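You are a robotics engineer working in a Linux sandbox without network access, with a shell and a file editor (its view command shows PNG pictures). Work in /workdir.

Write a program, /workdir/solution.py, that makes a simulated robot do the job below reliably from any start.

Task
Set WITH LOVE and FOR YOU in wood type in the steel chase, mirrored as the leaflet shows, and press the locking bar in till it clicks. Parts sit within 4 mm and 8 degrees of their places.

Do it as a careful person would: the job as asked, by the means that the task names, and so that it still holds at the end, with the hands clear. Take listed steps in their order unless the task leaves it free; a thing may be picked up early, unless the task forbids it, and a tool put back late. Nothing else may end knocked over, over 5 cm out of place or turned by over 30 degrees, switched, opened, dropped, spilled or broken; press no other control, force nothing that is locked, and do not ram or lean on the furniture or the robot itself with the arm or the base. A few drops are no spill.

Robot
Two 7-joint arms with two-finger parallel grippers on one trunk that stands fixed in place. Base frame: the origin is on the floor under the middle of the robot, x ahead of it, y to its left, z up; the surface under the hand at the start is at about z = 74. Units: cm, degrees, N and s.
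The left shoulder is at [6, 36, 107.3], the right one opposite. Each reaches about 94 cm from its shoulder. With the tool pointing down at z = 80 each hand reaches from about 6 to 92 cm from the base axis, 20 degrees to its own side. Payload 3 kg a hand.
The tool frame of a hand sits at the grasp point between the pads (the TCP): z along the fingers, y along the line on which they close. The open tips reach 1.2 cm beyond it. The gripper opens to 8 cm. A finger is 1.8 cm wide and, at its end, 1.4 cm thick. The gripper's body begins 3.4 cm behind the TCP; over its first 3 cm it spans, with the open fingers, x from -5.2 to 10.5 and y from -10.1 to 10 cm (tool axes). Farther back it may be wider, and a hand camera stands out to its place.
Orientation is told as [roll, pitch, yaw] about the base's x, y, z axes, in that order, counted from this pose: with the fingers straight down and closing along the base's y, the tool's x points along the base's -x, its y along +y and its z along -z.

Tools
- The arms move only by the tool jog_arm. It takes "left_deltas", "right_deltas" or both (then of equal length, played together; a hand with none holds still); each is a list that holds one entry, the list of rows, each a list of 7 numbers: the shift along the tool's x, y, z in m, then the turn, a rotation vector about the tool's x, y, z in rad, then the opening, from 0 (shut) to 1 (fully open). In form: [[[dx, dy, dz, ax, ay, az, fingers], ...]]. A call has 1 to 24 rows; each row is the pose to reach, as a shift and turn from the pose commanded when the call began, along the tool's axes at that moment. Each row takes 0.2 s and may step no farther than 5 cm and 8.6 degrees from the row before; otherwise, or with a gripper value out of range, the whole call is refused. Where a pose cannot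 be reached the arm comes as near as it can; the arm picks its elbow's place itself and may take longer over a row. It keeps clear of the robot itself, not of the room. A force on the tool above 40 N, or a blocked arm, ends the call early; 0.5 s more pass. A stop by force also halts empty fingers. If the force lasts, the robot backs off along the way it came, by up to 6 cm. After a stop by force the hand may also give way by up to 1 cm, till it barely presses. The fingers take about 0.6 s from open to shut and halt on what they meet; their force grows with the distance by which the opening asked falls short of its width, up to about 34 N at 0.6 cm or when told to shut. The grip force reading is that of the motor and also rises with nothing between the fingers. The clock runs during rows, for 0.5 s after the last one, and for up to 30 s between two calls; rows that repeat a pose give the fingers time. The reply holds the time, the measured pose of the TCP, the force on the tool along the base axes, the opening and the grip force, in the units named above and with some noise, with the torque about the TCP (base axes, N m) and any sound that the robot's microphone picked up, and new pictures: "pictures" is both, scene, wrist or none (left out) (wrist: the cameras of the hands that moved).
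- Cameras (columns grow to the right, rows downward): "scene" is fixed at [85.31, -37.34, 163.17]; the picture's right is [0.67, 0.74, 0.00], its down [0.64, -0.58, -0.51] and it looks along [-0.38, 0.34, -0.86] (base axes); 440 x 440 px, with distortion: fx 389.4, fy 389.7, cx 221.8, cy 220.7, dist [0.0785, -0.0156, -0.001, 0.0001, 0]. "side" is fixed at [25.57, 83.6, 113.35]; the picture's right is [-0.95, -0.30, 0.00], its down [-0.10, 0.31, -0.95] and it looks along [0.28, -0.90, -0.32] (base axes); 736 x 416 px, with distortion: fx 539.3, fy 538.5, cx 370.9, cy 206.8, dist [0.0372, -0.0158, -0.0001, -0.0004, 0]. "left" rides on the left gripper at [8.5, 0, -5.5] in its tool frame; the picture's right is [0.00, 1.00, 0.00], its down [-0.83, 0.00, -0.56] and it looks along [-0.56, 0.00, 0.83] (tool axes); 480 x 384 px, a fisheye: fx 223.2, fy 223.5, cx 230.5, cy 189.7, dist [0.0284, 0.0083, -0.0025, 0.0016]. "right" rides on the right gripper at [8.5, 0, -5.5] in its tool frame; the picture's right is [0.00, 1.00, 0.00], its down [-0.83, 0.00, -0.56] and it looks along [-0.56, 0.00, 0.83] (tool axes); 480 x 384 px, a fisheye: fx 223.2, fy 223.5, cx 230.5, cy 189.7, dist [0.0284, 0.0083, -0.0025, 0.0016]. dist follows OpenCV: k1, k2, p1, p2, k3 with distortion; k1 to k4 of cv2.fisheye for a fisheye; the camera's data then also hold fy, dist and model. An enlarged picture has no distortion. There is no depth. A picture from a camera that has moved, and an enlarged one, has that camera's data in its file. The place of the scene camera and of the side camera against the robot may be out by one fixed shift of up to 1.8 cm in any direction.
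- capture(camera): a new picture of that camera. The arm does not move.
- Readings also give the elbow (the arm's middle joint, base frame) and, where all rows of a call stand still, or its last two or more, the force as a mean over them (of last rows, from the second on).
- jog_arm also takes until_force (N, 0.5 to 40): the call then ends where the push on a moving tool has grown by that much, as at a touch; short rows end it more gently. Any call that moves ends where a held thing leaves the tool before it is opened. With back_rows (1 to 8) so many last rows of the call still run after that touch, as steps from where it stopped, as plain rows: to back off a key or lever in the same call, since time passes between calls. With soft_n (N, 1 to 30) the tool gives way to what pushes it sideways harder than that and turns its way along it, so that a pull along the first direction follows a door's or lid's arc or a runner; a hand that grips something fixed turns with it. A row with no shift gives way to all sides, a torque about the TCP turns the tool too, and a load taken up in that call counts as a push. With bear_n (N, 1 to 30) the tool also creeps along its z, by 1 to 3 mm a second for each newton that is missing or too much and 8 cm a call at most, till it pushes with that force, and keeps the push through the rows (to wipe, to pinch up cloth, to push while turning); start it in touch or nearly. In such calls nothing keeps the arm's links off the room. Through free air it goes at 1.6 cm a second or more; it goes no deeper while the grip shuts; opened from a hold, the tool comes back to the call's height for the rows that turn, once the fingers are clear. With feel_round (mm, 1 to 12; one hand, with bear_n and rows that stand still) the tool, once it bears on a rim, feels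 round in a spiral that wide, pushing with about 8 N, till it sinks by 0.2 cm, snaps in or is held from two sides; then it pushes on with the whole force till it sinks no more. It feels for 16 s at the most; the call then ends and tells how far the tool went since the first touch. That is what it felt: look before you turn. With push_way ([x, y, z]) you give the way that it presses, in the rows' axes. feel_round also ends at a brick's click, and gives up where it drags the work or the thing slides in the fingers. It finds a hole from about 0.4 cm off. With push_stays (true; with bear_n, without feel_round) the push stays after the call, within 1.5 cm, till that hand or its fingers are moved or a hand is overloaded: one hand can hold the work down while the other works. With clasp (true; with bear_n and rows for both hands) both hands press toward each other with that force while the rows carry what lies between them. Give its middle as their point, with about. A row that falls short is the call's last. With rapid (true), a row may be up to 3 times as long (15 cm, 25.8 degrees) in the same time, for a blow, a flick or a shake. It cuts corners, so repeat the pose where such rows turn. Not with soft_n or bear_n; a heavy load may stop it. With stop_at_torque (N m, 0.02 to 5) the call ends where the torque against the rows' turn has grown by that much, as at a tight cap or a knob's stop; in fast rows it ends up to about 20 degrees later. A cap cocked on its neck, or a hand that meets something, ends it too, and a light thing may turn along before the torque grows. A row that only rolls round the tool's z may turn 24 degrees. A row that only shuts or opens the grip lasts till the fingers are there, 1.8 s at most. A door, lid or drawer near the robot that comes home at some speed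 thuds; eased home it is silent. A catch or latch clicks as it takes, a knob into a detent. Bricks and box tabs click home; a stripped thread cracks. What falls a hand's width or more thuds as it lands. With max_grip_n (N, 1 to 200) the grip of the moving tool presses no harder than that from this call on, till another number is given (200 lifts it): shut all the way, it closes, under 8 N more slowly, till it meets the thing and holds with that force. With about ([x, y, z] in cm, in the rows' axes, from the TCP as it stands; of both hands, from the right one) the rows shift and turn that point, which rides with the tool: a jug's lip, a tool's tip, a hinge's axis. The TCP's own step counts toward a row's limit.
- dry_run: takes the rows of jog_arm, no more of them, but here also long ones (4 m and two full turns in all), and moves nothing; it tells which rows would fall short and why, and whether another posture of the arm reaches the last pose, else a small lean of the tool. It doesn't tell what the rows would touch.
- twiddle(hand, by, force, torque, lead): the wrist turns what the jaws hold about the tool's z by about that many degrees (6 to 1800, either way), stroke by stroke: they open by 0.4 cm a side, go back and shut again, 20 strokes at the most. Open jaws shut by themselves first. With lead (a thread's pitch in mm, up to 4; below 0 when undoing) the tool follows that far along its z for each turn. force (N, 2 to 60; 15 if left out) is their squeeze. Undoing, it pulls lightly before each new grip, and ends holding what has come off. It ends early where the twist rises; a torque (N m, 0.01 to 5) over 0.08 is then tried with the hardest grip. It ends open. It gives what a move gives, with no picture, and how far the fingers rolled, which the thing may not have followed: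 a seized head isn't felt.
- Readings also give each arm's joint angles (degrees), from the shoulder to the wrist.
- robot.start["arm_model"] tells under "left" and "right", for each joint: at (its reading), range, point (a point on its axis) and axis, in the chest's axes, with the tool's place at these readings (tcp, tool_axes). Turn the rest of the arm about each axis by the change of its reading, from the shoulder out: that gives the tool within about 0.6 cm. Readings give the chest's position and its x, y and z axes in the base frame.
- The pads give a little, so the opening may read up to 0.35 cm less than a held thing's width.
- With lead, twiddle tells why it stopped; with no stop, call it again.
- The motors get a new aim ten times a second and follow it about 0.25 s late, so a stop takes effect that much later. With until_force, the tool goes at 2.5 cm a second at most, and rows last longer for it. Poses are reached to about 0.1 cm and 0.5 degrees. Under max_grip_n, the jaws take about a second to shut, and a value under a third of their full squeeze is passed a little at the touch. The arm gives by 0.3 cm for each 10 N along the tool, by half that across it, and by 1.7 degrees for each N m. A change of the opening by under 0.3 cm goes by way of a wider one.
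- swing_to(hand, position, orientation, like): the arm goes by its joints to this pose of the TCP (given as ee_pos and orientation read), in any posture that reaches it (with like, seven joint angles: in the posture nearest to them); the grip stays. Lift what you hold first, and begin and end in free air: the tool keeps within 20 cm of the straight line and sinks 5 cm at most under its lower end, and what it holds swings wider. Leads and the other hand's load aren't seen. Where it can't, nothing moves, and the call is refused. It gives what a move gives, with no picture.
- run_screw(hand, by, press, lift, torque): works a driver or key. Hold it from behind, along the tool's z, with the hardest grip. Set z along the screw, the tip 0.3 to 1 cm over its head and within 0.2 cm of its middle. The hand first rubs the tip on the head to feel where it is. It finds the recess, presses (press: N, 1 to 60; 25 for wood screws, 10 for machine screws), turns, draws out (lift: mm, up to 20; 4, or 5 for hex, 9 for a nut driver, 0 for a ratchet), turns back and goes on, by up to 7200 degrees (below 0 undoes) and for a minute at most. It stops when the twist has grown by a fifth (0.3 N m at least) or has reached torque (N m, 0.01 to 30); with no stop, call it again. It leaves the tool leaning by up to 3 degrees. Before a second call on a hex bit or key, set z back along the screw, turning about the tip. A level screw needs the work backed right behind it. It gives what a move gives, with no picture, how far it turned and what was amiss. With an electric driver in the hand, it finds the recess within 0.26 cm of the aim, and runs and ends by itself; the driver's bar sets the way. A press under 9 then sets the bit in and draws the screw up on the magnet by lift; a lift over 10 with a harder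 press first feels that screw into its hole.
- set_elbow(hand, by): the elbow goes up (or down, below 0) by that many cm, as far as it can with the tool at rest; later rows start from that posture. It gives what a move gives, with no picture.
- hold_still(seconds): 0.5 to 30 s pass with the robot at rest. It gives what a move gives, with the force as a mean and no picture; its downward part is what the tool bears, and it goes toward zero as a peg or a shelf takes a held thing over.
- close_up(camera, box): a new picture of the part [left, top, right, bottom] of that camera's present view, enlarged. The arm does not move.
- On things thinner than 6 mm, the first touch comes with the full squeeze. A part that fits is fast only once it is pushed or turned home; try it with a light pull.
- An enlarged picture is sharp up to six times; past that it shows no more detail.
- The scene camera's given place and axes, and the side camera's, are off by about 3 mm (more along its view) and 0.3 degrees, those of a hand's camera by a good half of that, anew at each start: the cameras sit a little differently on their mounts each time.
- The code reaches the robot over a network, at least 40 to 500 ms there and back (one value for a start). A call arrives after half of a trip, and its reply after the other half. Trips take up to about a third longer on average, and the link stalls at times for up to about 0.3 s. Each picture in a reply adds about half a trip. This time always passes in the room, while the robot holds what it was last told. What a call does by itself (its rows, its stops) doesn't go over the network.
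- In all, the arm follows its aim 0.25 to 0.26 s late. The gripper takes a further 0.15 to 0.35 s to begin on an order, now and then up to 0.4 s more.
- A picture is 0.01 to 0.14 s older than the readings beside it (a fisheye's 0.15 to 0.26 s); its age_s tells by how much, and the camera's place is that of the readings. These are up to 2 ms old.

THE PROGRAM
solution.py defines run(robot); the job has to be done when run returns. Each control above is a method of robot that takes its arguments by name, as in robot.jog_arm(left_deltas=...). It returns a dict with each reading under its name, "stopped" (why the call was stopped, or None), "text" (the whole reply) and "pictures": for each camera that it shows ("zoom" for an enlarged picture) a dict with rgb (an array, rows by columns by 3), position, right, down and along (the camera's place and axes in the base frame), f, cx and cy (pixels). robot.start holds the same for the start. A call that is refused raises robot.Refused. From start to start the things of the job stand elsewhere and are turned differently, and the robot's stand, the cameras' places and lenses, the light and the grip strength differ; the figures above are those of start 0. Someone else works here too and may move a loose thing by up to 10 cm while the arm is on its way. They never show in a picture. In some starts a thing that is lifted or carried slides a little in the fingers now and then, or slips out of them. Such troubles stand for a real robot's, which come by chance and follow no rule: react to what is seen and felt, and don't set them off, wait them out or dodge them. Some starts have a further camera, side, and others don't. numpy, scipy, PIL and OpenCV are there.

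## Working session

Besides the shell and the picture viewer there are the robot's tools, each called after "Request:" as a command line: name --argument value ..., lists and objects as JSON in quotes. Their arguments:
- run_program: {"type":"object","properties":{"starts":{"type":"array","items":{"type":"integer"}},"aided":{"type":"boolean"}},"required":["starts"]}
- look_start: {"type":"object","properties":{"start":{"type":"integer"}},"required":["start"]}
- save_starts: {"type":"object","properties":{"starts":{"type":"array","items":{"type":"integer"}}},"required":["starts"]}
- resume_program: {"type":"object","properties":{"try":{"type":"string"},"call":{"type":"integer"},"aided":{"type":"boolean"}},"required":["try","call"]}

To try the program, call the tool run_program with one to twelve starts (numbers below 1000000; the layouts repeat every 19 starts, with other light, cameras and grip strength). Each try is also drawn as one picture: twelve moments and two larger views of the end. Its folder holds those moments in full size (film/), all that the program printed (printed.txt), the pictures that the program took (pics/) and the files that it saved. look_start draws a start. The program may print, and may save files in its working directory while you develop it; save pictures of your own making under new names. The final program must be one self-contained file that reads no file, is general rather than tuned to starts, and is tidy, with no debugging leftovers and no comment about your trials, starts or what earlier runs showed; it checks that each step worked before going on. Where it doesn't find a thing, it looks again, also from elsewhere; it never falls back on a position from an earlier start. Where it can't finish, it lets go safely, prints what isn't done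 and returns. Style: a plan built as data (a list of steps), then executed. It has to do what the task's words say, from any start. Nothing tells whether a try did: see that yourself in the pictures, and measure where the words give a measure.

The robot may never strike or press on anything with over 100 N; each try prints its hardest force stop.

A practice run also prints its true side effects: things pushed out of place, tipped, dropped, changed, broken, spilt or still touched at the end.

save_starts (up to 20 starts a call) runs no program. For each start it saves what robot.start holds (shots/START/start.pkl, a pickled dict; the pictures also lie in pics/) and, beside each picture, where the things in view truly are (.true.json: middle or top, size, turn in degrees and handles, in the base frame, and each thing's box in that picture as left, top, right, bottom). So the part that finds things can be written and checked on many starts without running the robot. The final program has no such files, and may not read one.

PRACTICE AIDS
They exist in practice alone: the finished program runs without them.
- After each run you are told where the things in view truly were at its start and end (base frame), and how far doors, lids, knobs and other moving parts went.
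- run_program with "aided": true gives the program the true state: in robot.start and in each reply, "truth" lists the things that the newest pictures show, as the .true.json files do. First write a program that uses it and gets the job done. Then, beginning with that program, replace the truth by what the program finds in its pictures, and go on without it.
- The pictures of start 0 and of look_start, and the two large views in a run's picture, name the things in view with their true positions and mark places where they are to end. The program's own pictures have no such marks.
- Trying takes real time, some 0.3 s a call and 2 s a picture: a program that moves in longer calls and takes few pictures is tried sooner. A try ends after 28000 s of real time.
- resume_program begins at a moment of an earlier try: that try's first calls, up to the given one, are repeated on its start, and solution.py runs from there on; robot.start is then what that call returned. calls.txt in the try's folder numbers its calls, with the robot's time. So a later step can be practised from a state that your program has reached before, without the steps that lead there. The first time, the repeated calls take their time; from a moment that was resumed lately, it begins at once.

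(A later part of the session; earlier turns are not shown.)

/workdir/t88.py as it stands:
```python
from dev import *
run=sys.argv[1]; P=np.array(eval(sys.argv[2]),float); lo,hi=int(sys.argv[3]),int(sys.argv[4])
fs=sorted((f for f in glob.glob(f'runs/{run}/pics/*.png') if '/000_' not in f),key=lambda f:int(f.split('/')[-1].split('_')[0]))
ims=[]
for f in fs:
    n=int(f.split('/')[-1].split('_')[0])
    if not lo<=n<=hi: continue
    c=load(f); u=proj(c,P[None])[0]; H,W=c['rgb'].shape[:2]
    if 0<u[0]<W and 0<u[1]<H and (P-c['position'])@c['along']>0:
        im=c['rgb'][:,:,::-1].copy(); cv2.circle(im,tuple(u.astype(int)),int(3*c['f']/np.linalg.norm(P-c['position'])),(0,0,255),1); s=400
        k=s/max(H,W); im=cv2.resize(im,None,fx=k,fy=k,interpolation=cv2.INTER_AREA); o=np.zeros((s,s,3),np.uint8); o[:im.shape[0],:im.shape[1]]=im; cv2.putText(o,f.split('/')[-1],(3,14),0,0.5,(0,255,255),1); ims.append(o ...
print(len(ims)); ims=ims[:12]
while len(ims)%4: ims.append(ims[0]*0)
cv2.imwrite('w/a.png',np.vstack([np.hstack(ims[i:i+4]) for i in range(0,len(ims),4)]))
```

Request:
run_program --starts '[417,422,423,424,425,426,427,428,430,435,436,437]'

```text
start 417: the program ran to its end; ended at 1620 s after 1220 calls; force stops 0; side effects: none; picture: runs/036_start417/film.png
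truly, at the start (base frame, cm): spacing bar middle [49.5, 15.9, 75.5], turned -6.0 degrees; letter w block middle [48.8, 26.1, 76.1], turned -92.0 degrees; letter i block middle [38.7, -14.9, 76.1], turned 164.0 degrees; letter t block middle [65.2, -12.4, 75.2], turned -119.0 degrees; letter h block middle [51.4, 37.0, 75.2], turned -16.0 degrees; space block middle [31.8, -2.3, 75.0], turned 119.0 degrees; letter l block middle [49.7, -28.3, 76.1], turned -31.0 degrees; letter o block middle [31.6, 26.8, 75.2], turned 162.0 degrees; letter v block middle [48.5, -35.9, 75.2], turned 85.0 degrees; letter e block middle [33.4, 21.4, 75.2], turned -27.0 degrees; heart block middle [47.1, -23.2, 76.1], turned -106.0 degrees; letter f block middle [62.6, -35.5, 75.2], turned -60.0 degrees; letter o block middle [65.9, 16.6, 75.2], turned -96.0 degrees; letter r block middle [66.4, 25.3, 75.2], turned 34.0 degrees; space block middle [36.8, -30.2, 75.9], turned -143.0 degrees; letter y block middle [33.5, 15.4, 75.2], turned -110.0 degrees
truly, at the end (base frame, cm): spacing bar middle [52.3, 0.5, 75.8], turned -90.0 degrees; letter w block middle [54.3, -7.2, 76.4], turned -90.0 degrees; letter i block middle [54.3, -5.0, 76.4], turned 90.0 degrees; letter t block middle [54.3, -3.3, 76.4], turned -90.0 degrees; letter h block middle [54.4, -1.2, 76.4], turned -90.0 degrees; space block middle [54.4, 0.6, 76.2], turned -90.0 degrees; letter l block middle [54.4, 2.3, 76.4], turned -90.0 degrees; letter o block middle [50.0, -3.7, 76.4], turned 89.0 degrees; letter v block middle [54.4, 6.6, 76.4], turned -90.0 degrees; letter e block middle [54.4, 8.8, 76.4], turned -90.0 degrees; heart block middle [50.2, 8.5, 76.4], turned -91.0 degrees; letter f block middle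 [50.0, -5.8, 76.4], turned -91.0 degrees; letter o block middle [50.1, 4.1, 76.4], turned -91.0 degrees; letter r block middle [50.1, -1.6, 76.4], turned -91.0 degrees; space block middle [50.1, 0.2, 76.2], turned -91.0 degrees; letter y block middle [50.2, 1.9, 76.4], turned -91.0 degrees
Trouble: the fingers did not get hold of the spacing bar.
Trouble: the T has slid in the fingers.
Trouble: the Y slipped out of the fingers.
Both lines are set and locked.

start 422: the program ran to its end; ended at 1245 s after 1052 calls; force stops 0; side effects: none; picture: runs/036_start422/film.png
truly, at the start (base frame, cm): spacing bar middle [39.2, -25.1, 74.6], turned 88.0 degrees; letter w block middle [71.4, 24.7, 75.2], turned -151.0 degrees; letter i block middle [43.0, -32.1, 76.1], turned 109.0 degrees; letter t block middle [64.1, -39.8, 75.2], turned -69.0 degrees; letter h block middle [54.9, 11.6, 76.1], turned 10.0 degrees; space block middle [45.5, 11.6, 75.9], turned 100.0 degrees; letter l block middle [44.6, -42.3, 75.2], turned -54.0 degrees; letter o block middle [44.3, 19.8, 76.1], turned -46.0 degrees; letter v block middle [71.0, -23.0, 75.1], turned 10.0 degrees; letter e block middle [70.2, -2.5, 75.2], turned -67.0 degrees; heart block middle [67.2, -11.5, 76.1], turned 114.0 degrees; letter f block middle [71.0, -31.3, 75.2], turned -72.0 degrees; letter o block middle [44.7, 31.6, 75.2], turned -120.0 degrees; letter r block middle [39.1, 10.7, 75.7], turned -56.0 degrees; space block middle [60.4, -33.9, 75.9], turned -56.0 degrees; letter y block middle [61.5, 30.0, 75.2], turned 142.0 degrees
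truly, at the end (base frame, cm): spacing bar middle [57.3, -4.5, 75.8], turned 90.0 degrees; letter w block middle [59.4, -12.2, 76.4], turned -90.0 degrees; letter i block middle [59.4, -9.9, 76.4], turned 90.0 degrees; letter t block middle [59.4, -8.2, 76.4], turned -90.0 degrees; letter h block middle [59.4, -6.1, 76.4], turned -90.0 degrees; space block middle [55.2, -4.7, 76.2], turned 89.0 degrees; letter l block middle [59.4, -2.7, 76.4], turned -90.0 degrees; letter o block middle [59.4, -0.6, 76.4], turned -90.0 degrees; letter v block middle [59.4, 1.6, 76.4], turned -90.0 degrees; letter e block middle [59.4, 3.8, 76.4], turned -90.0 degrees; heart block middle [55.2, 3.7, 76.4], turned -90.0 degrees; letter f block middle [55.3, -10.7, 76.4], turned -90.0 degrees; letter o block middle [55.2, -0.8, 76.4], turned -90.0 degrees; letter r block middle [55.2, -6.5, 76.4], turned -90.0 degrees; space block middle [59.4, -4.3, 76.2], turned -90.0 degrees; letter y block middle [55.1, -2.9, 76.4], turned -90.0 degrees
Both lines are set and locked.

start 423: the program ran to its end; ended at 1475 s after 1285 calls; force stops 0; side effects: none; picture: runs/036_start423/film.png
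truly, at the start (base frame, cm): spacing bar middle [52.9, 0.5, 75.5], turned -89.0 degrees; letter w block middle [63.8, 25.0, 76.1], turned -179.0 degrees; letter i block middle [43.7, -35.1, 75.2], turned 35.0 degrees; letter t block middle [59.1, -31.5, 75.7], turned -152.0 degrees; letter h block middle [73.0, 7.8, 76.1], turned -106.0 degrees; space block middle [42.1, -17.2, 75.0], turned -57.0 degrees; letter l block middle [67.8, -15.4, 76.1], turned -15.0 degrees; letter o block middle [72.4, -1.6, 76.1], turned 76.0 degrees; letter v block middle [69.1, -35.0, 75.2], turned 85.0 degrees; letter e block middle [69.9, 26.5, 76.1], turned 153.0 degrees; heart block middle [58.1, -35.9, 75.2], turned 32.0 degrees; letter f block middle [75.3, -27.4, 75.2], turned 12.0 degrees; letter o block middle [55.6, 17.4, 76.1], turned -137.0 degrees; letter r block middle [68.7, 37.9, 75.2], turned 38.0 degrees; space block middle [74.5, -35.6, 75.0], turned -10.0 degrees; letter y block middle [43.2, 21.0, 75.2], turned -61.0 degrees
truly, at the end (base frame, cm): spacing bar middle [62.3, 0.5, 75.8], turned -90.0 degrees; letter w block middle [64.4, -7.2, 76.4], turned -90.0 degrees; letter i block middle [64.4, -4.9, 76.4], turned 90.0 degrees; letter t block middle [64.4, -3.3, 76.4], turned -90.0 degrees; letter h block middle [64.4, -1.2, 76.4], turned -90.0 degrees; space block middle [60.1, 0.2, 76.2], turned -90.0 degrees; letter l block middle [64.4, 2.3, 76.4], turned -90.0 degrees; letter o block middle [60.1, -3.7, 76.4], turned -90.0 degrees; letter v block middle [64.4, 6.6, 76.4], turned -90.0 degrees; letter e block middle [64.4, 8.7, 76.4], turned -90.0 degrees; heart block middle [60.2, 8.6, 76.4], turned -91.0 degrees; letter f block middle [60.1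, -5.8, 76.4], turned -90.0 degrees; letter o block middle [64.4, 4.4, 76.4], turned 90.0 degrees; letter r block middle [60.1, -1.6, 76.4], turned -90.0 degrees; space block middle [64.4, 0.6, 76.2], turned 90.0 degrees; letter y block middle [60.1, 1.9, 76.4], turned -90.0 degrees
Trouble: the W slipped out of the fingers.
Trouble: the O slipped out of the fingers.
Trouble: the O slipped out of the fingers.
Both lines are set and locked.

start 424: the program ran to its end; ended at 1333 s after 1082 calls; force stops 0; side effects: none; picture: runs/036_start424/film.png
truly, at the start (base frame, cm): spacing bar middle [38.6, -0.3, 75.5], turned 97.0 degrees; letter w block middle [59.7, 14.7, 75.7], turned -152.0 degrees; letter i block middle [28.3, -3.2, 75.2], turned 98.0 degrees; letter t block middle [55.4, -32.1, 75.6], turned -26.0 degrees; letter h block middle [38.9, 18.7, 76.1], turned 20.0 degrees; space block middle [37.9, -28.2, 75.9], turned 114.0 degrees; letter l block middle [28.4, -14.3, 75.2], turned 80.0 degrees; letter o block middle [33.1, 26.8, 76.1], turned -7.0 degrees; letter v block middle [28.4, -20.1, 75.2], turned 43.0 degrees; letter e block middle [57.8, 32.8, 75.6], turned 141.0 degrees; heart block middle [33.1, 15.1, 76.1], turned -60.0 degrees; letter f block middle [39.0, -21.4, 76.1], turned 165.0 degrees; letter o block middle [34.7, 34.3, 75.3], turned -177.0 degrees; letter r block middle [47.0, 38.2, 75.2], turned -76.0 degrees; space block middle [49.5, -35.5, 75.0], turned -4.0 degrees; letter y block middle [27.8, 21.2, 75.2], turned -2.0 degrees
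truly, at the end (base frame, cm): spacing bar middle [47.2, 0.4, 75.8], turned 90.0 degrees; letter w block middle [49.3, -7.2, 76.4], turned -90.0 degrees; letter i block middle [49.3, -4.9, 76.4], turned 90.0 degrees; letter t block middle [49.3, -3.3, 76.4], turned -90.0 degrees; letter h block middle [49.3, -1.1, 76.4], turned -90.0 degrees; space block middle [49.3, 0.7, 76.2], turned 90.0 degrees; letter l block middle [49.3, 2.4, 76.4], turned -90.0 degrees; letter o block middle [45.1, -3.6, 76.4], turned -90.0 degrees; letter v block middle [49.3, 6.7, 76.4], turned -90.0 degrees; letter e block middle [49.3, 8.8, 76.4], turned -90.0 degrees; heart block middle [45.1, -7.7, 76.4], turned -90.0 degrees; letter f block middle [45.1, -5.7, 76.4], turned -90.0 degrees; letter o block middle [45.1, 4.2, 76.4], turned -90.0 degrees; letter r block middle [45.1, -1.5, 76.4], turned -90.0 degrees; space block middle [45.1, 0.3, 76.2], turned 90.0 degrees; letter y block middle [45.1, 2.0, 76.4], turned -90.0 degrees
Trouble: the right arm does not reach where it was sent.
Both lines are set and locked.

start 425: the program ran to its end; ended at 1451 s after 1122 calls; force stops 0; side effects: none; picture: runs/036_start425/film.png
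truly, at the start (base frame, cm): spacing bar middle [52.9, 0.5, 75.5], turned -89.0 degrees; letter w block middle [43.7, 16.0, 75.6], turned 153.0 degrees; letter i block middle [42.9, -24.0, 75.2], turned -77.0 degrees; letter t block middle [75.7, -7.0, 75.0], turned -112.0 degrees; letter h block middle [63.0, 35.1, 75.2], turned 92.0 degrees; space block middle [77.7, -30.5, 75.0], turned -13.0 degrees; letter l block middle [47.1, -18.7, 76.1], turned 130.0 degrees; letter o block middle [47.8, 31.1, 76.1], turned 91.0 degrees; letter v block middle [72.1, -36.3, 75.2], turned -3.0 degrees; letter e block middle [70.9, 26.3, 76.1], turned -72.0 degrees; heart block middle [70.6, 13.9, 76.1], turned -85.0 degrees; letter f block middle [76.1, -0.9, 74.9], turned -15.0 degrees; letter o block middle [54.0, 22.8, 76.1], turned -53.0 degrees; letter r block middle [61.4, 21.2, 76.1], turned -91.0 degrees; space block middle [71.2, -25.4, 75.9], turned 145.0 degrees; letter y block middle [44.0, 25.4, 75.6], turned 120.0 degrees
truly, at the end (base frame, cm): spacing bar middle [62.3, 0.4, 75.8], turned -90.0 degrees; letter w block middle [64.3, -7.2, 76.4], turned -90.0 degrees; letter i block middle [64.3, -4.9, 76.4], turned -90.0 degrees; letter t block middle [64.3, -3.3, 76.4], turned -90.0 degrees; letter h block middle [64.3, -1.1, 76.4], turned -90.0 degrees; space block middle [60.2, 0.3, 76.2], turned 90.0 degrees; letter l block middle [64.3, 2.4, 76.4], turned -90.0 degrees; letter o block middle [60.2, -3.6, 76.4], turned 90.0 degrees; letter v block middle [64.4, 6.7, 76.4], turned -90.0 degrees; letter e block middle [64.4, 8.8, 76.4], turned -90.0 degrees; heart block middle [60.1, -7.7, 76.4], turned -90.0 degrees; letter f block middle [60.2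, -5.7, 76.4], turned -90.0 degrees; letter o block middle [64.3, 4.4, 76.4], turned -90.0 degrees; letter r block middle [60.2, -1.5, 76.4], turned -90.0 degrees; space block middle [64.3, 0.7, 76.2], turned -90.0 degrees; letter y block middle [60.1, 2.0, 76.4], turned -90.0 degrees
The catch does not hold the locking bar; it is pressed in again.
Both lines are set and locked.

start 426: the program ran to its end; ended at 3097 s after 1927 calls; force stops 0; side effects: none; picture: runs/036_start426/film.png
truly, at the start (base frame, cm): spacing bar middle [31.4, 2.1, 74.6], turned -88.0 degrees; letter w block middle [60.1, 19.2, 76.1], turned 112.0 degrees; letter i block middle [32.6, -23.8, 75.2], turned -173.0 degrees; letter t block middle [58.5, -42.3, 75.0], turned -17.0 degrees; letter h block middle [65.4, 11.4, 75.1], turned -143.0 degrees; space block middle [65.8, -22.1, 75.0], turned 142.0 degrees; letter l block middle [43.4, -35.8, 76.1], turned -22.0 degrees; letter o block middle [43.4, 7.2, 76.1], turned -14.0 degrees; letter v block middle [45.7, -23.6, 76.1], turned 18.0 degrees; letter e block middle [65.3, -0.1, 75.2], turned -83.0 degrees; heart block middle [31.5, -15.6, 75.2], turned -35.0 degrees; letter f block middle [47.2, -36.5, 76.1], turned 173.0 degrees; letter o block middle [54.1, 24.4, 75.1], turned -66.0 degrees; letter r block middle [33.1, 20.1, 75.0], turned 92.0 degrees; space block middle [66.9, -34.5, 75.0], turned 129.0 degrees; letter y block middle [45.6, 14.4, 76.1], turned 90.0 degrees
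truly, at the end (base frame, cm): spacing bar middle [52.2, -9.5, 75.8], turned -90.0 degrees; letter w block middle [54.3, -17.1, 76.4], turned -90.0 degrees; letter i block middle [54.3, -14.9, 76.4], turned -90.0 degrees; letter t block middle [54.3, -13.2, 76.4], turned -90.0 degrees; letter h block middle [54.3, -11.1, 76.4], turned -90.0 degrees; space block middle [50.1, -9.7, 76.2], turned 90.0 degrees; letter l block middle [54.3, -7.7, 76.4], turned -90.0 degrees; letter o block middle [54.3, -5.6, 76.4], turned -90.0 degrees; letter v block middle [54.3, -3.4, 76.4], turned -90.0 degrees; letter e block middle [54.3, -1.1, 76.4], turned -90.0 degrees; heart block middle [50.1, -17.7, 76.4], turned -90.0 degrees; letter f block middle [50.1, -15.7, 76.4], turned -90.0 degrees; letter o block middle [50.1, -5.8, 76.4], turned 90.0 degrees; letter r block middle [50.1, -11.4, 76.4], turned -90.0 degrees; space block middle [54.3, -9.3, 76.2], turned 90.0 degrees; letter y block middle [50.0, -7.9, 76.4], turned -90.0 degrees
Trouble: the H is not where it was.
Trouble: the H is not where it was.
Trouble: the H is not where it was.
Trouble: the H is not where it was.
Trouble: the H is not where it was.
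Trouble: the H is not where it was.
Trouble: the fingers did not get hold of the space.
Both lines are set and locked.

start 427: the program ran to its end; ended at 1550 s after 1159 calls; force stops 0; side effects: none; picture: runs/036_start427/film.png
truly, at the start (base frame, cm): spacing bar middle [42.9, 0.5, 75.5], turned -89.0 degrees; letter w block middle [64.9, -15.0, 75.6], turned 18.0 degrees; letter i block middle [31.7, 11.9, 75.2], turned 79.0 degrees; letter t block middle [32.2, -21.8, 75.3], turned 93.0 degrees; letter h block middle [43.2, 26.1, 76.1], turned -137.0 degrees; space block middle [53.7, -26.5, 75.9], turned 121.0 degrees; letter l block middle [33.1, -27.4, 74.9], turned -110.0 degrees; letter o block middle [49.4, 33.7, 75.1], turned -122.0 degrees; letter v block middle [59.6, -36.1, 75.2], turned 17.0 degrees; letter e block middle [62.3, -3.7, 76.1], turned 174.0 degrees; heart block middle [66.6, -28.6, 75.2], turned 26.0 degrees; letter f block middle [44.5, -16.5, 76.1], turned 167.0 degrees; letter o block middle [65.4, 24.1, 75.2], turned -23.0 degrees; letter r block middle [36.4, 20.2, 76.1], turned -170.0 degrees; space block middle [45.4, -21.1, 75.9], turned -81.0 degrees; letter y block middle [55.0, 16.0, 76.1], turned 118.0 degrees
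truly, at the end (base frame, cm): spacing bar middle [52.3, 0.5, 75.8], turned -90.0 degrees; letter w block middle [54.3, -7.2, 76.4], turned -90.0 degrees; letter i block middle [54.3, -4.9, 76.4], turned 90.0 degrees; letter t block middle [54.3, -3.3, 76.4], turned -90.0 degrees; letter h block middle [54.3, -1.2, 76.4], turned -90.0 degrees; space block middle [54.3, 0.6, 76.2], turned -90.0 degrees; letter l block middle [54.4, 2.3, 76.4], turned -90.0 degrees; letter o block middle [50.2, 4.2, 76.4], turned 90.0 degrees; letter v block middle [54.4, 6.6, 76.4], turned -90.0 degrees; letter e block middle [54.4, 8.7, 76.4], turned -90.0 degrees; heart block middle [50.2, 8.8, 76.4], turned -90.0 degrees; letter f block middle [50.1, -5.7, 76.4], turned -91.0 degrees; letter o block middle [50.1, -3.6, 76.4], turned -90.0 degrees; letter r block middle [50.2, -1.5, 76.4], turned -90.0 degrees; space block middle [50.2, 0.3, 76.2], turned -90.0 degrees; letter y block middle [50.2, 2.0, 76.4], turned -90.0 degrees
Trouble: the R has slid in the fingers.
The catch does not hold the locking bar; it is pressed in again.
Both lines are set and locked.

start 428: the program ran to its end; ended at 830 s after 543 calls; force stops 0; side effects: none; picture: runs/036_start428/film.png
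truly, at the start (base frame, cm): spacing bar middle [44.5, -2.2, 75.5], turned 93.0 degrees; letter w block middle [33.3, 15.6, 75.2], turned -57.0 degrees; letter i block middle [59.2, -33.6, 75.2], turned -99.0 degrees; letter t block middle [67.3, -26.7, 75.2], turned 7.0 degrees; letter h block middle [57.2, 35.9, 75.2], turned 2.0 degrees; space block middle [32.5, 8.7, 75.0], turned 172.0 degrees; letter l block middle [47.8, -23.5, 76.1], turned 161.0 degrees; letter o block middle [55.3, 13.8, 76.1], turned -18.0 degrees; letter v block middle [36.6, -34.7, 75.2], turned -5.0 degrees; letter e block middle [40.0, 26.1, 76.1], turned -24.0 degrees; heart block middle [33.4, -22.2, 75.2], turned 149.0 degrees; letter f block middle [66.7, -4.5, 75.3], turned 89.0 degrees; letter o block middle [32.6, 28.3, 75.1], turned -165.0 degrees; letter r block middle [65.0, 30.0, 75.0], turned -175.0 degrees; space block middle [61.6, 2.0, 75.9], turned 157.0 degrees; letter y block middle [35.5, 36.4, 75.2], turned 14.0 degrees
truly, at the end (base frame, cm): spacing bar middle [43.0, -2.5, 75.7], turned 92.0 degrees; letter w block middle [33.3, 15.6, 75.2], turned -57.0 degrees; letter i block middle [59.2, -33.6, 75.2], turned -99.0 degrees; letter t block middle [67.3, -26.7, 75.2], turned 7.0 degrees; letter h block middle [57.2, 35.9, 75.2], turned 2.0 degrees; space block middle [32.5, 8.7, 75.0], turned 172.0 degrees; letter l block middle [47.8, -23.5, 76.1], turned 161.0 degrees; letter o block middle [55.3, 13.8, 76.1], turned -18.0 degrees; letter v block middle [36.6, -34.7, 75.2], turned -5.0 degrees; letter e block middle [40.0, 26.1, 76.1], turned -24.0 degrees; heart block middle [33.4, -22.2, 75.2], turned 149.0 degrees; letter f block middle [66.7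, -4.5, 75.3], turned 89.0 degrees; letter o block middle [32.6, 28.3, 75.1], turned -165.0 degrees; letter r block middle [65.0, 30.0, 75.0], turned -175.0 degrees; space block middle [61.6, 2.0, 75.9], turned 157.0 degrees; letter y block middle [35.5, 36.4, 75.2], turned 14.0 degrees
Trouble: the spacing bar slipped out of the fingers.
Trouble: the spacing bar is not where it was.
Trouble: the spacing bar is not where it was.
Trouble: the spacing bar is not where it was.
Trouble: the spacing bar is not where it was.
Trouble: the spacing bar is not where it was.
Trouble: the spacing bar is not where it was.
Not in place: spacing bar, W, I, T, H, space, L, O, V, E, heart, F, O, R, space, Y, O, U, heart, locking bar.

start 430: the program ran to its end; ended at 2404 s after 1577 calls; force stops 0; side effects: none; picture: runs/036_start430/film.png
truly, at the start (base frame, cm): spacing bar middle [47.7, 7.5, 75.5], turned 101.0 degrees; letter w block middle [58.7, 37.2, 75.2], turned -151.0 degrees; letter i block middle [37.3, 2.3, 75.2], turned -56.0 degrees; letter t block middle [50.3, -15.6, 76.1], turned 133.0 degrees; letter h block middle [71.4, 26.2, 75.1], turned 6.0 degrees; space block middle [35.9, -2.0, 75.0], turned 0.0 degrees; letter l block middle [67.6, -17.4, 76.1], turned 135.0 degrees; letter o block middle [70.4, 8.3, 75.2], turned 179.0 degrees; letter v block middle [64.1, -24.4, 76.1], turned 50.0 degrees; letter e block middle [70.7, 4.4, 75.2], turned 80.0 degrees; heart block middle [62.8, -36.8, 75.2], turned 31.0 degrees; letter f block middle [70.6, -5.5, 74.9], turned 46.0 degrees; letter o block middle [37.8, 13.8, 75.2], turned -179.0 degrees; letter r block middle [36.9, 21.7, 75.2], turned 162.0 degrees; space block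 middle [70.4, -11.7, 75.0], turned 51.0 degrees; letter y block middle [40.9, 26.4, 76.1], turned 35.0 degrees
truly, at the end (base frame, cm): spacing bar middle [57.3, 0.6, 75.8], turned 90.0 degrees; letter w block middle [59.3, -7.2, 76.4], turned -90.0 degrees; letter i block middle [59.3, -4.9, 76.4], turned 90.0 degrees; letter t block middle [59.3, -3.3, 76.4], turned -90.0 degrees; letter h block middle [59.3, -1.2, 76.4], turned -90.0 degrees; space block middle [59.3, 0.6, 76.2], turned 90.0 degrees; letter l block middle [59.3, 2.3, 76.4], turned -90.0 degrees; letter o block middle [55.1, 4.2, 76.4], turned 90.0 degrees; letter v block middle [59.3, 6.6, 76.4], turned -90.0 degrees; letter e block middle [59.3, 8.8, 76.4], turned -90.0 degrees; heart block middle [55.1, 8.7, 76.4], turned -90.0 degrees; letter f block middle [55.1, -5.7, 76.4], turned -90.0 degrees; letter o block middle [55.1, -3.6, 76.4], turned -90.0 degrees; letter r block middle [55.1, -1.5, 76.4], turned -90.0 degrees; space block middle [55.1, 0.3, 76.2], turned 90.0 degrees; letter y block middle [55.2, 2.0, 76.4], turned -90.0 degrees
Trouble: the spacing bar has slid in the fingers.
Both lines are set and locked.

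start 435: the program ran to its end; ended at 1491 s after 1231 calls; force stops 0; side effects: none; picture: runs/036_start435/film.png
truly, at the start (base frame, cm): spacing bar middle [37.9, 0.5, 75.5], turned -89.0 degrees; letter w block middle [61.0, 3.3, 75.3], turned -110.0 degrees; letter i block middle [26.6, -23.0, 75.2], turned -158.0 degrees; letter t block middle [41.1, -22.8, 76.1], turned -57.0 degrees; letter h block middle [28.1, 9.1, 75.2], turned -65.0 degrees; space block middle [36.5, -33.3, 75.0], turned 44.0 degrees; letter l block middle [28.9, -34.3, 75.2], turned 25.0 degrees; letter o block middle [51.5, 37.9, 75.2], turned -59.0 degrees; letter v block middle [52.3, -27.4, 76.1], turned 37.0 degrees; letter e block middle [32.4, -12.4, 76.1], turned -146.0 degrees; heart block middle [36.3, -19.3, 76.1], turned -126.0 degrees; letter f block middle [26.8, -12.0, 75.2], turned 129.0 degrees; letter o block middle [57.8, 11.3, 76.1], turned -123.0 degrees; letter r block middle [37.9, 28.0, 76.1], turned 36.0 degrees; space block middle [28.1, -0.4, 75.0], turned -99.0 degrees; letter y block middle [54.7, 24.3, 76.1], turned 106.0 degrees
truly, at the end (base frame, cm): spacing bar middle [47.2, 0.5, 75.8], turned -90.0 degrees; letter w block middle [49.3, -7.2, 76.4], turned -90.0 degrees; letter i block middle [49.3, -4.9, 76.4], turned -90.0 degrees; letter t block middle [49.3, -3.3, 76.4], turned -90.0 degrees; letter h block middle [49.3, -1.2, 76.4], turned -90.0 degrees; space block middle [49.3, 0.6, 76.2], turned 90.0 degrees; letter l block middle [49.3, 2.4, 76.4], turned -90.0 degrees; letter o block middle [49.3, 4.5, 76.4], turned -90.0 degrees; letter v block middle [49.3, 6.7, 76.4], turned -90.0 degrees; letter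 e block middle [49.3, 8.8, 76.4], turned -90.0 degrees; heart block middle [45.2, -7.7, 76.4], turned -90.0 degrees; letter f block middle [45.2, -5.7, 76.4], turned -90.0 degrees; letter o block middle [45.1, 4.3, 76.4], turned -90.0 degrees; letter r block middle [45.1, -1.4, 76.4], turned -90.0 degrees; space block middle [45.1, 0.4, 76.2], turned 90.0 degrees; letter y block middle [45.1, 2.1, 76.4], turned -90.0 degrees
Trouble: the fingers met something on the way to the H.
Trouble: the U has slid in the fingers.
Both lines are set and locked.

start 436: the program ran to its end; ended at 1208 s after 911 calls; force stops 0; side effects: none; picture: runs/036_start436/film.png
truly, at the start (base frame, cm): spacing bar middle [49.5, 15.9, 75.5], turned -6.0 degrees; letter w block middle [48.8, 26.1, 76.1], turned -92.0 degrees; letter i block middle [38.7, -14.9, 76.1], turned 164.0 degrees; letter t block middle [65.2, -12.4, 75.2], turned -119.0 degrees; letter h block middle [51.3, 37.0, 75.2], turned -16.0 degrees; space block middle [31.8, -2.3, 75.0], turned 119.0 degrees; letter l block middle [49.7, -28.3, 76.1], turned -31.0 degrees; letter o block middle [31.6, 26.9, 75.2], turned 162.0 degrees; letter v block middle [48.5, -35.9, 75.2], turned 85.0 degrees; letter e block middle [33.4, 21.4, 75.2], turned -27.0 degrees; heart block middle [47.1, -23.2, 76.1], turned -106.0 degrees; letter f block middle [62.6, -35.5, 75.2], turned -60.0 degrees; letter o block middle [65.9, 16.6, 75.2], turned -96.0 degrees; letter r block middle [66.4, 25.3, 75.2], turned 34.0 degrees; space block middle [36.8, -30.2, 75.9], turned -143.0 degrees; letter y block middle [33.5, 15.5, 75.2], turned -110.0 degrees
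truly, at the end (base frame, cm): spacing bar middle [52.3, 0.4, 75.8], turned -90.0 degrees; letter w block middle [54.3, -7.2, 76.4], turned -90.0 degrees; letter i block middle [54.3, -4.9, 76.4], turned -90.0 degrees; letter t block middle [54.3, -3.3, 76.4], turned -90.0 degrees; letter h block middle [54.3, -1.2, 76.4], turned -90.0 degrees; space block middle [54.4, 0.7, 76.2], turned -90.0 degrees; letter l block middle [54.4, 2.4, 76.4], turned -90.0 degrees; letter o block middle [50.2, -3.7, 76.4], turned 90.0 degrees; letter v block middle [54.4, 6.7, 76.4], turned -90.0 degrees; letter e block middle [54.4, 8.8, 76.4], turned -90.0 degrees; heart block middle [50.2, 8.6, 76.4], turned -90.0 degrees; letter f block middle [50.2, -5.7, 76.4], turned -90.0 degrees; letter o block middle [50.1, 4.1, 76.4], turned -90.0 degrees; letter r block middle [50.2, -1.5, 76.4], turned -90.0 degrees; space block middle [50.2, 0.2, 76.2], turned -90.0 degrees; letter y block middle [50.2, 2.0, 76.4], turned -90.0 degrees
Both lines are set and locked.

start 437: the program ran to its end; ended at 1467 s after 1110 calls; force stops 0; side effects: none; picture: runs/036_start437/film.png
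truly, at the start (base frame, cm): spacing bar middle [52.9, 0.5, 75.5], turned -89.0 degrees; letter w block middle [58.0, 15.4, 76.1], turned -18.0 degrees; letter i block middle [75.6, 1.2, 74.6], turned 73.0 degrees; letter t block middle [63.9, -36.2, 75.2], turned 170.0 degrees; letter h block middle [43.9, 12.5, 75.6], turned 82.0 degrees; space block middle [64.5, -32.9, 74.7], turned -150.0 degrees; letter l block middle [45.6, -15.3, 76.1], turned 113.0 degrees; letter o block middle [51.9, 36.3, 75.2], turned -180.0 degrees; letter v block middle [53.3, -32.3, 75.2], turned 10.0 degrees; letter e block middle [41.8, -2.9, 75.2], turned -118.0 degrees; heart block middle [69.9, -21.0, 76.1], turned -51.0 degrees; letter f block middle [41.5, -10.6, 75.2], turned 56.0 degrees; letter o block middle [61.5, 26.7, 76.1], turned 82.0 degrees; letter r block middle [43.2, 24.6, 75.2], turned -40.0 degrees; space block middle [75.7, -1.7, 75.0], turned 177.0 degrees; letter y block middle [41.7, 7.1, 75.2], turned -62.0 degrees
truly, at the end (base frame, cm): spacing bar middle [62.3, 0.6, 75.8], turned -90.0 degrees; letter w block middle [64.5, -7.1, 76.4], turned -90.0 degrees; letter i block middle [64.5, -4.9, 76.4], turned -90.0 degrees; letter t block middle [64.5, -3.2, 76.4], turned -90.0 degrees; letter h block middle [64.5, -1.1, 76.4], turned -90.0 degrees; space block middle [60.1, 0.2, 76.2], turned -90.0 degrees; letter l block middle [64.4, 2.4, 76.4], turned -90.0 degrees; letter o block middle [60.1, -3.7, 76.4], turned 90.0 degrees; letter v block middle [64.4, 6.7, 76.4], turned -89.0 degrees; letter e block middle [64.4, 8.9, 76.4], turned -89.0 degrees; heart block middle [60.1, -7.7, 76.4], turned -90.0 degrees; letter f block middle [60.2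, -5.7, 76.4], turned -90.0 degrees; letter o block middle [64.4, 4.5, 76.4], turned -90.0 degrees; letter r block middle [60.1, -1.5, 76.4], turned -90.0 degrees; space block middle [64.5, 0.7, 76.2], turned 90.0 degrees; letter y block middle [60.1, 2.0, 76.4], turned -90.0 degrees
The catch does not hold the locking bar; it is pressed in again.
Both lines are set and locked.
```

```bash
cd /workdir; ls runs/036_start428/pics | grep png | sed 's/.png//; s/_zoom/z/; s/_left/L/; s/_right/R/' | tr '\n' ' ' | cut -c1-1100; echo; python3 t88.py 036_start428 43,-2.5,75.7 185 300; cat src/j_ways.py
```

```text
000L 000R 000_scene 000_side 003R 006R 010R 011z 015z 018z 022z 026z 034L 035z 038z 042z 045z 049z 060L 061z 062z 063z 064z 065z 069L 070z 071z 072z 073z 074z 075z 079L 080z 081z 082z 083z 084z 085z 086z 092R 093z 095z 096z 097z 098z 099z 103R 104z 105z 106z 107z 108z 109z 113R 114z 115z 116z 117z 118z 119z 123z 126z 131z 134z 140z 146z 152z 160z 164z 168z 172z 176z 182z 183z 184z 200R 201z 204z 207z 210z 214z 219L 220z 223z 227z 230z 233z 238L 243L 247L 252R 255R 259R 262z 263z 264z 267R 268z 271z 275z 278z 281z 288L 289z 292z 295z 298z 301z 306L 311L 314L 320R 323R 326R 329z 330z 331z 335R 336z 339z 342z 345z 348z 354L 355z 358z 361z 364z 367z 371L 377L 380L 385R 389R 392R 395z 396z 397z 400R 401z 404z 407z 410z 414z 419L 420z 423z 426z 429z 432z 437L 442L 445L 450R 454R 457R 460z 461z 462z 465R 466z 469z 472z 475z 478z 484L 485z 488z 491z 494z 497z 501L 507L 510L 515R 518R 521R 524z 525z 526z 529R 531z 534z 537z 540z 543z 549L 550z 553z 556z 559z 563z 567L 572L 575L 580R 584R 587R 590z 591z 592z 

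30


# ---------------------------------------------------------------- ways to take hold and put down

@dataclass
class Carry:
    hand: Hand
    thing: object
    hold: Pose       # the tool in the thing's frame, as it lies
    load: Pose       # the thing in the tool's frame, once the fingers have shut
    target: Pose     # where the thing goes
    opening: float = FULL_OPENING
    aside: object = 0.0  # how far beside the target it is first brought

    @property
    def take(self):
        return self.thing.pose @ self.hold

    @property
    def leave(self):
        return self.target @ self.load.inverse()

    def stops(self):
        """The poses that the hand has to reach, in their order."""
        hover, over = away(self.take, HOVER), self.leave.raised(HOVER - 1.5)
        return [hover, self.take, hover, over.shifted(self.aside), over, self.leave]


def look_alikes(thing):
    """The turns of a thing's own frame after which it looks the same."""
    flips = [np.eye(3), turn('z', 180), turn('x', 180), turn('y', 180)]
    return flips[:4 if thing.sort == SPACE else 2 if thing.sort in (*BARS, 'I', 'O') else 1]


def axes_closing_along(direction, lean=0.0):
    """The tool as upright as this closing direction allows, then leaned."""
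    down = unit(direction * direction[2] - UP)
    return np.stack([np.cross(direction, down), direction, down], axis=1) @ turn('y', lean)


def away(tool, by):
    """A tool pose lifted in the plane of its pads."""
    return tool.shifted(-axes_closing_along(tool.R[:, 1])[:, 2] * by)


def width_along(thing, closing):
    """How wide a thing is for fingers that close along a direction of its own frame."""
    return KNOB_WIDTH if thing.sort == LOCKING_BAR else 2 * np.abs(closing) @ thing.half


def fit_fingers(bench, carry, slack=0.0):
    """Finds an opening with which the hand gets to its hold. Tells whether there is one."""
    take, thing = carry.take, carry.thing
    width = width_along(thing, carry.hold.R[:, 1])
    if abs(take.R[2, 1]) > 0.55 or width > FULL_OPENING - 2 or not carry.hand.may_reach(take):
        return False
    if box_distance(take.out(hand_points(round(width + 0.4, 1))), thing.pose, thing.half).min() < 0:
        return False
    for margin, wanted in ((1.6, 0.15), (1.0, 0.15), (0.6, 0.1), (0.45, 0.05)):
        points = hand_points(round(width + margin, 1))
        if all(bench.room(away(take, by).out(points), thing) > wanted - slack + 0.05 * by
               for by in (0, 1, 2.5, HOVER)):
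            carry.opening = width + margin
            return True
    return False


def setting_carries(bench, hands, thing, step):
    """The carries that take a thing straight to its place in the chase, the best first."""
    targets = step.places(bench.chase, thing)
    for hand, (along, high, yaw), target in itertools.product(hands, step.holds(), targets):
        leave = bench.chase @ Pose(np.array([step.x, step.y, high - CHASE_DEPTH]) + along,
                                   tool_axes(yaw))
        carry = Carry(hand, thing, target.inverse() @ leave, leave.inverse() @ target, target,
                      aside=bench.chase.R[:, 0] * step.aside)
        if carry.take.R[2, 2] < -0.8 and hand.may_reach(leave) and fit_fingers(bench, carry):
            yield carry


def free_spots(bench, thing):
    """Points of the mat with room round them and well inside the table, the best first."""
    spots = bench.mat.pose.out(level_grid((0, 0), bench.mat.half[:2] - 3, bench.mat.half[2], 1.5))
    spots = spots.reshape(-1, 3)
    room = np.min([box_distance(spots + UP * 0.5, *box)
                   for other in chase_walls(bench.chase) + bench.others(thing) + bench.lumps
                   for box in other.boxes()], axis=0)
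    room = np.minimum(room, box_distance(spots, bench.leaflet.pose, bench.leaflet.half) - 9)
    score = (np.minimum(room, 5.5) + 0.3 * np.minimum(bench.margin(spots), SAFE_MARGIN)
             - 0.05 * np.linalg.norm(spots - thing.pose.p, axis=1))
    return spots[[k for k in np.argsort(-score) if room[k] > 2.5][:60:4]]


def free_holds(thing, flip):
    """Holds on a thing as cost, closing direction, and the leans to take it and to leave it."""
    axes = thing.pose.R
    directions = [(0.0, axes[:, k] * sign) for k in range(3) for sign in (1, -1)]
    if flip:
        leans = [(-35, 50), (-30, 50), (-25, 50), (-20, 50), (-35, 40), (-15, 55)]
        options = [(abs(abs(a - b) - 82) / 10, a, b)
                   for pair in leans for a, b in (pair, pair[::-1])]
    else:
        options = [(abs(lean) / 15, lean, lean) for lean in (0, -15, 15, -30, 30, 45)]
        for yaw in range(0, 360, 10):
            direction = turn('z', yaw)[:, 0]
            askew = np.degrees(np.arccos(min(1, direction @ nearest_axis(axes, direction))))
            directions.append((1 + askew / 6, direction))
    if thing.sort == LOCKING_BAR:
        directions = directions[:2]
    holds = [(cost + more, direction, *leans) for cost, direction in directions
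             for more, *leans in options if abs(direction[2]) < 0.55]
    return sorted(holds, key=lambda hold: hold[0])


def staging_carries(bench, hands, thing, flip):
    """The carries that take a thing to a free spot; with flip they turn its face upward."""
    grip = UP * KNOB_MIDDLE * (thing.sort == LOCKING_BAR)
    repeats = 0 if flip else thing.stagings  # each of them tries another spot and heading
    spots = np.roll(free_spots(bench, thing), -repeats, axis=0)
    for (_, closing, first, last), hand in itertools.product(free_holds(thing, flip), hands):
        squared = least_turn(nearest_axis(thing.pose.R, closing), closing) @ thing.pose.R
        take_axes = axes_closing_along(closing, first)
        in_hand = take_axes.T @ squared
        tipped = tool_axes(0, last) @ in_hand
        righting = least_turn(nearest_axis(tipped, UP), UP)
        rise = (righting @ tipped)[2, 2]
        if flip and (abs(rise) if thing.sort == SPACE else rise) < squared[2, 2] + 0.5:
            continue
        if not flip:
            tipped = righting @ tipped
        for back in (0.5, 0.8, 1.1, 1.35, np.abs(in_hand[2]) @ thing.half + TIP - 0.55)[:5 - flip]:
            take = Pose(thing.pose.out(grip), take_axes).backed(back)
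            load = Pose(UP * back - in_hand @ grip, in_hand)
            carry = Carry(hand, thing, thing.pose.inverse() @ take, load, None)
            if fit_fingers(bench, carry) and fit_landing(bench, carry, tipped, spots, 70 * repeats):
                yield carry
                break


def fit_landing(bench, carry, axes, spots, ahead=0):
    """Finds a spot and a yaw at which to put a thing down. Tells whether there are any."""
    hand, height = carry.hand, np.abs(axes[2]) @ carry.thing.half
    points = hand_points(round(carry.opening + 0.6, 1))
    spine = np.linspace(-1, 1, 15)[:, None] * (carry.thing.half[0], 0, 0)
    yaws = sorted(range(0, 360, 20), key=lambda yaw: abs(wrap(heading(axes[:, 1]) + yaw - ahead)))
    for spot, yaw in itertools.product(spots, yaws):
        carry.target = Pose(spot + UP * height, turn('z', yaw) @ axes)
        leave = carry.leave
        if leave.out(points)[:, 2].min() < spot[2] + 0.2:
            return False
        easy = abs(hand.twist(leave)) < 120 and hand.may_reach(leave.shifted((-4, 0, 4)))
        if easy and all(bench.room(part, carry.thing) > wanted for part, wanted in (
                (leave.out(points), 0.19), (leave.out(points[points[:, 2] < -1]), 0.5),
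                (carry.target.out(spine) * (1, 1, 0) + UP * (spot[2] + 2), 1.95))):
            return True
    return False


def free_shifts(bench, thing):
    """Shifts of a thing that lead over a free and level floor. A bar only goes sideways."""
    body = thing.pose.out(list(itertools.product(
        *(np.linspace(-half, half, int(4 * half) + 2) for half in thing.half))))
    body[:, 2] = thing.pose.p[2]
    wanted = np.clip(bench.room(body, thing) - 0.02, 0, 0.3)
    yaws = heading(thing.pose.R[:, 1]) + np.arange(0, 360, 180 if thing.sort in BARS else 20)
    for far, yaw in itertools.product((2, 2.5, 3.5, 1.5, 1, 0.6), yaws):
        way = turn('z', yaw)[:, 0] * far
        swept = np.vstack([body + way * share for share in np.linspace(0.2, 1, 5)])
        swept = swept[box_distance(swept, thing.pose, thing.half) > 0.1]
        on_table = bench.margin(thing.pose.p + way) > thing.half[1] + 0.5
        if on_table and np.ptp(bench.floor(swept)) == 0 and bench.room(swept, thing) > wanted:
            yield way


def ways_to_draw(bench, hands, thing, bar_step):
    """The free shifts after which the spacing bar can be laid, or a block be brought out."""
    rest = replace(bench, things=bench.others(thing))
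    for way in free_shifts(bench, thing):
        drawn = replace(thing, pose=thing.pose.shifted(way))
        if any(setting_carries(rest, hands, drawn, bar_step) if thing.sort in BARS
               else staging_carries(rest, hands, drawn, False)):
            yield way


def bearing_poses(bench, hand, thing, way):
    """Poses in which the shut fingers can bear on a thing to draw it this way, the best first."""
    top, rated = thing.pose.p + UP * (np.abs(thing.pose.R[2]) @ thing.half + TIP), []
    for ahead, yaw in itertools.product((0, 0.4, 0.8), range(0, 360, 90)):
        pose = Pose(top + unit(way) * ahead, tool_axes(heading(way) + yaw))
        room = min(bench.room(pose.out(hand_points(0)) + way * share, thing, most=0.4)
                   for share in (0, 0.5, 1))
        if room > 0.1:
            rated.append((ahead / 3 + yaw % 180 / 900 + abs(hand.twist(pose)) / 2000 - room, pose))
    return [pose for _, pose in sorted(rated, key=lambda pair: pair[0])]
```

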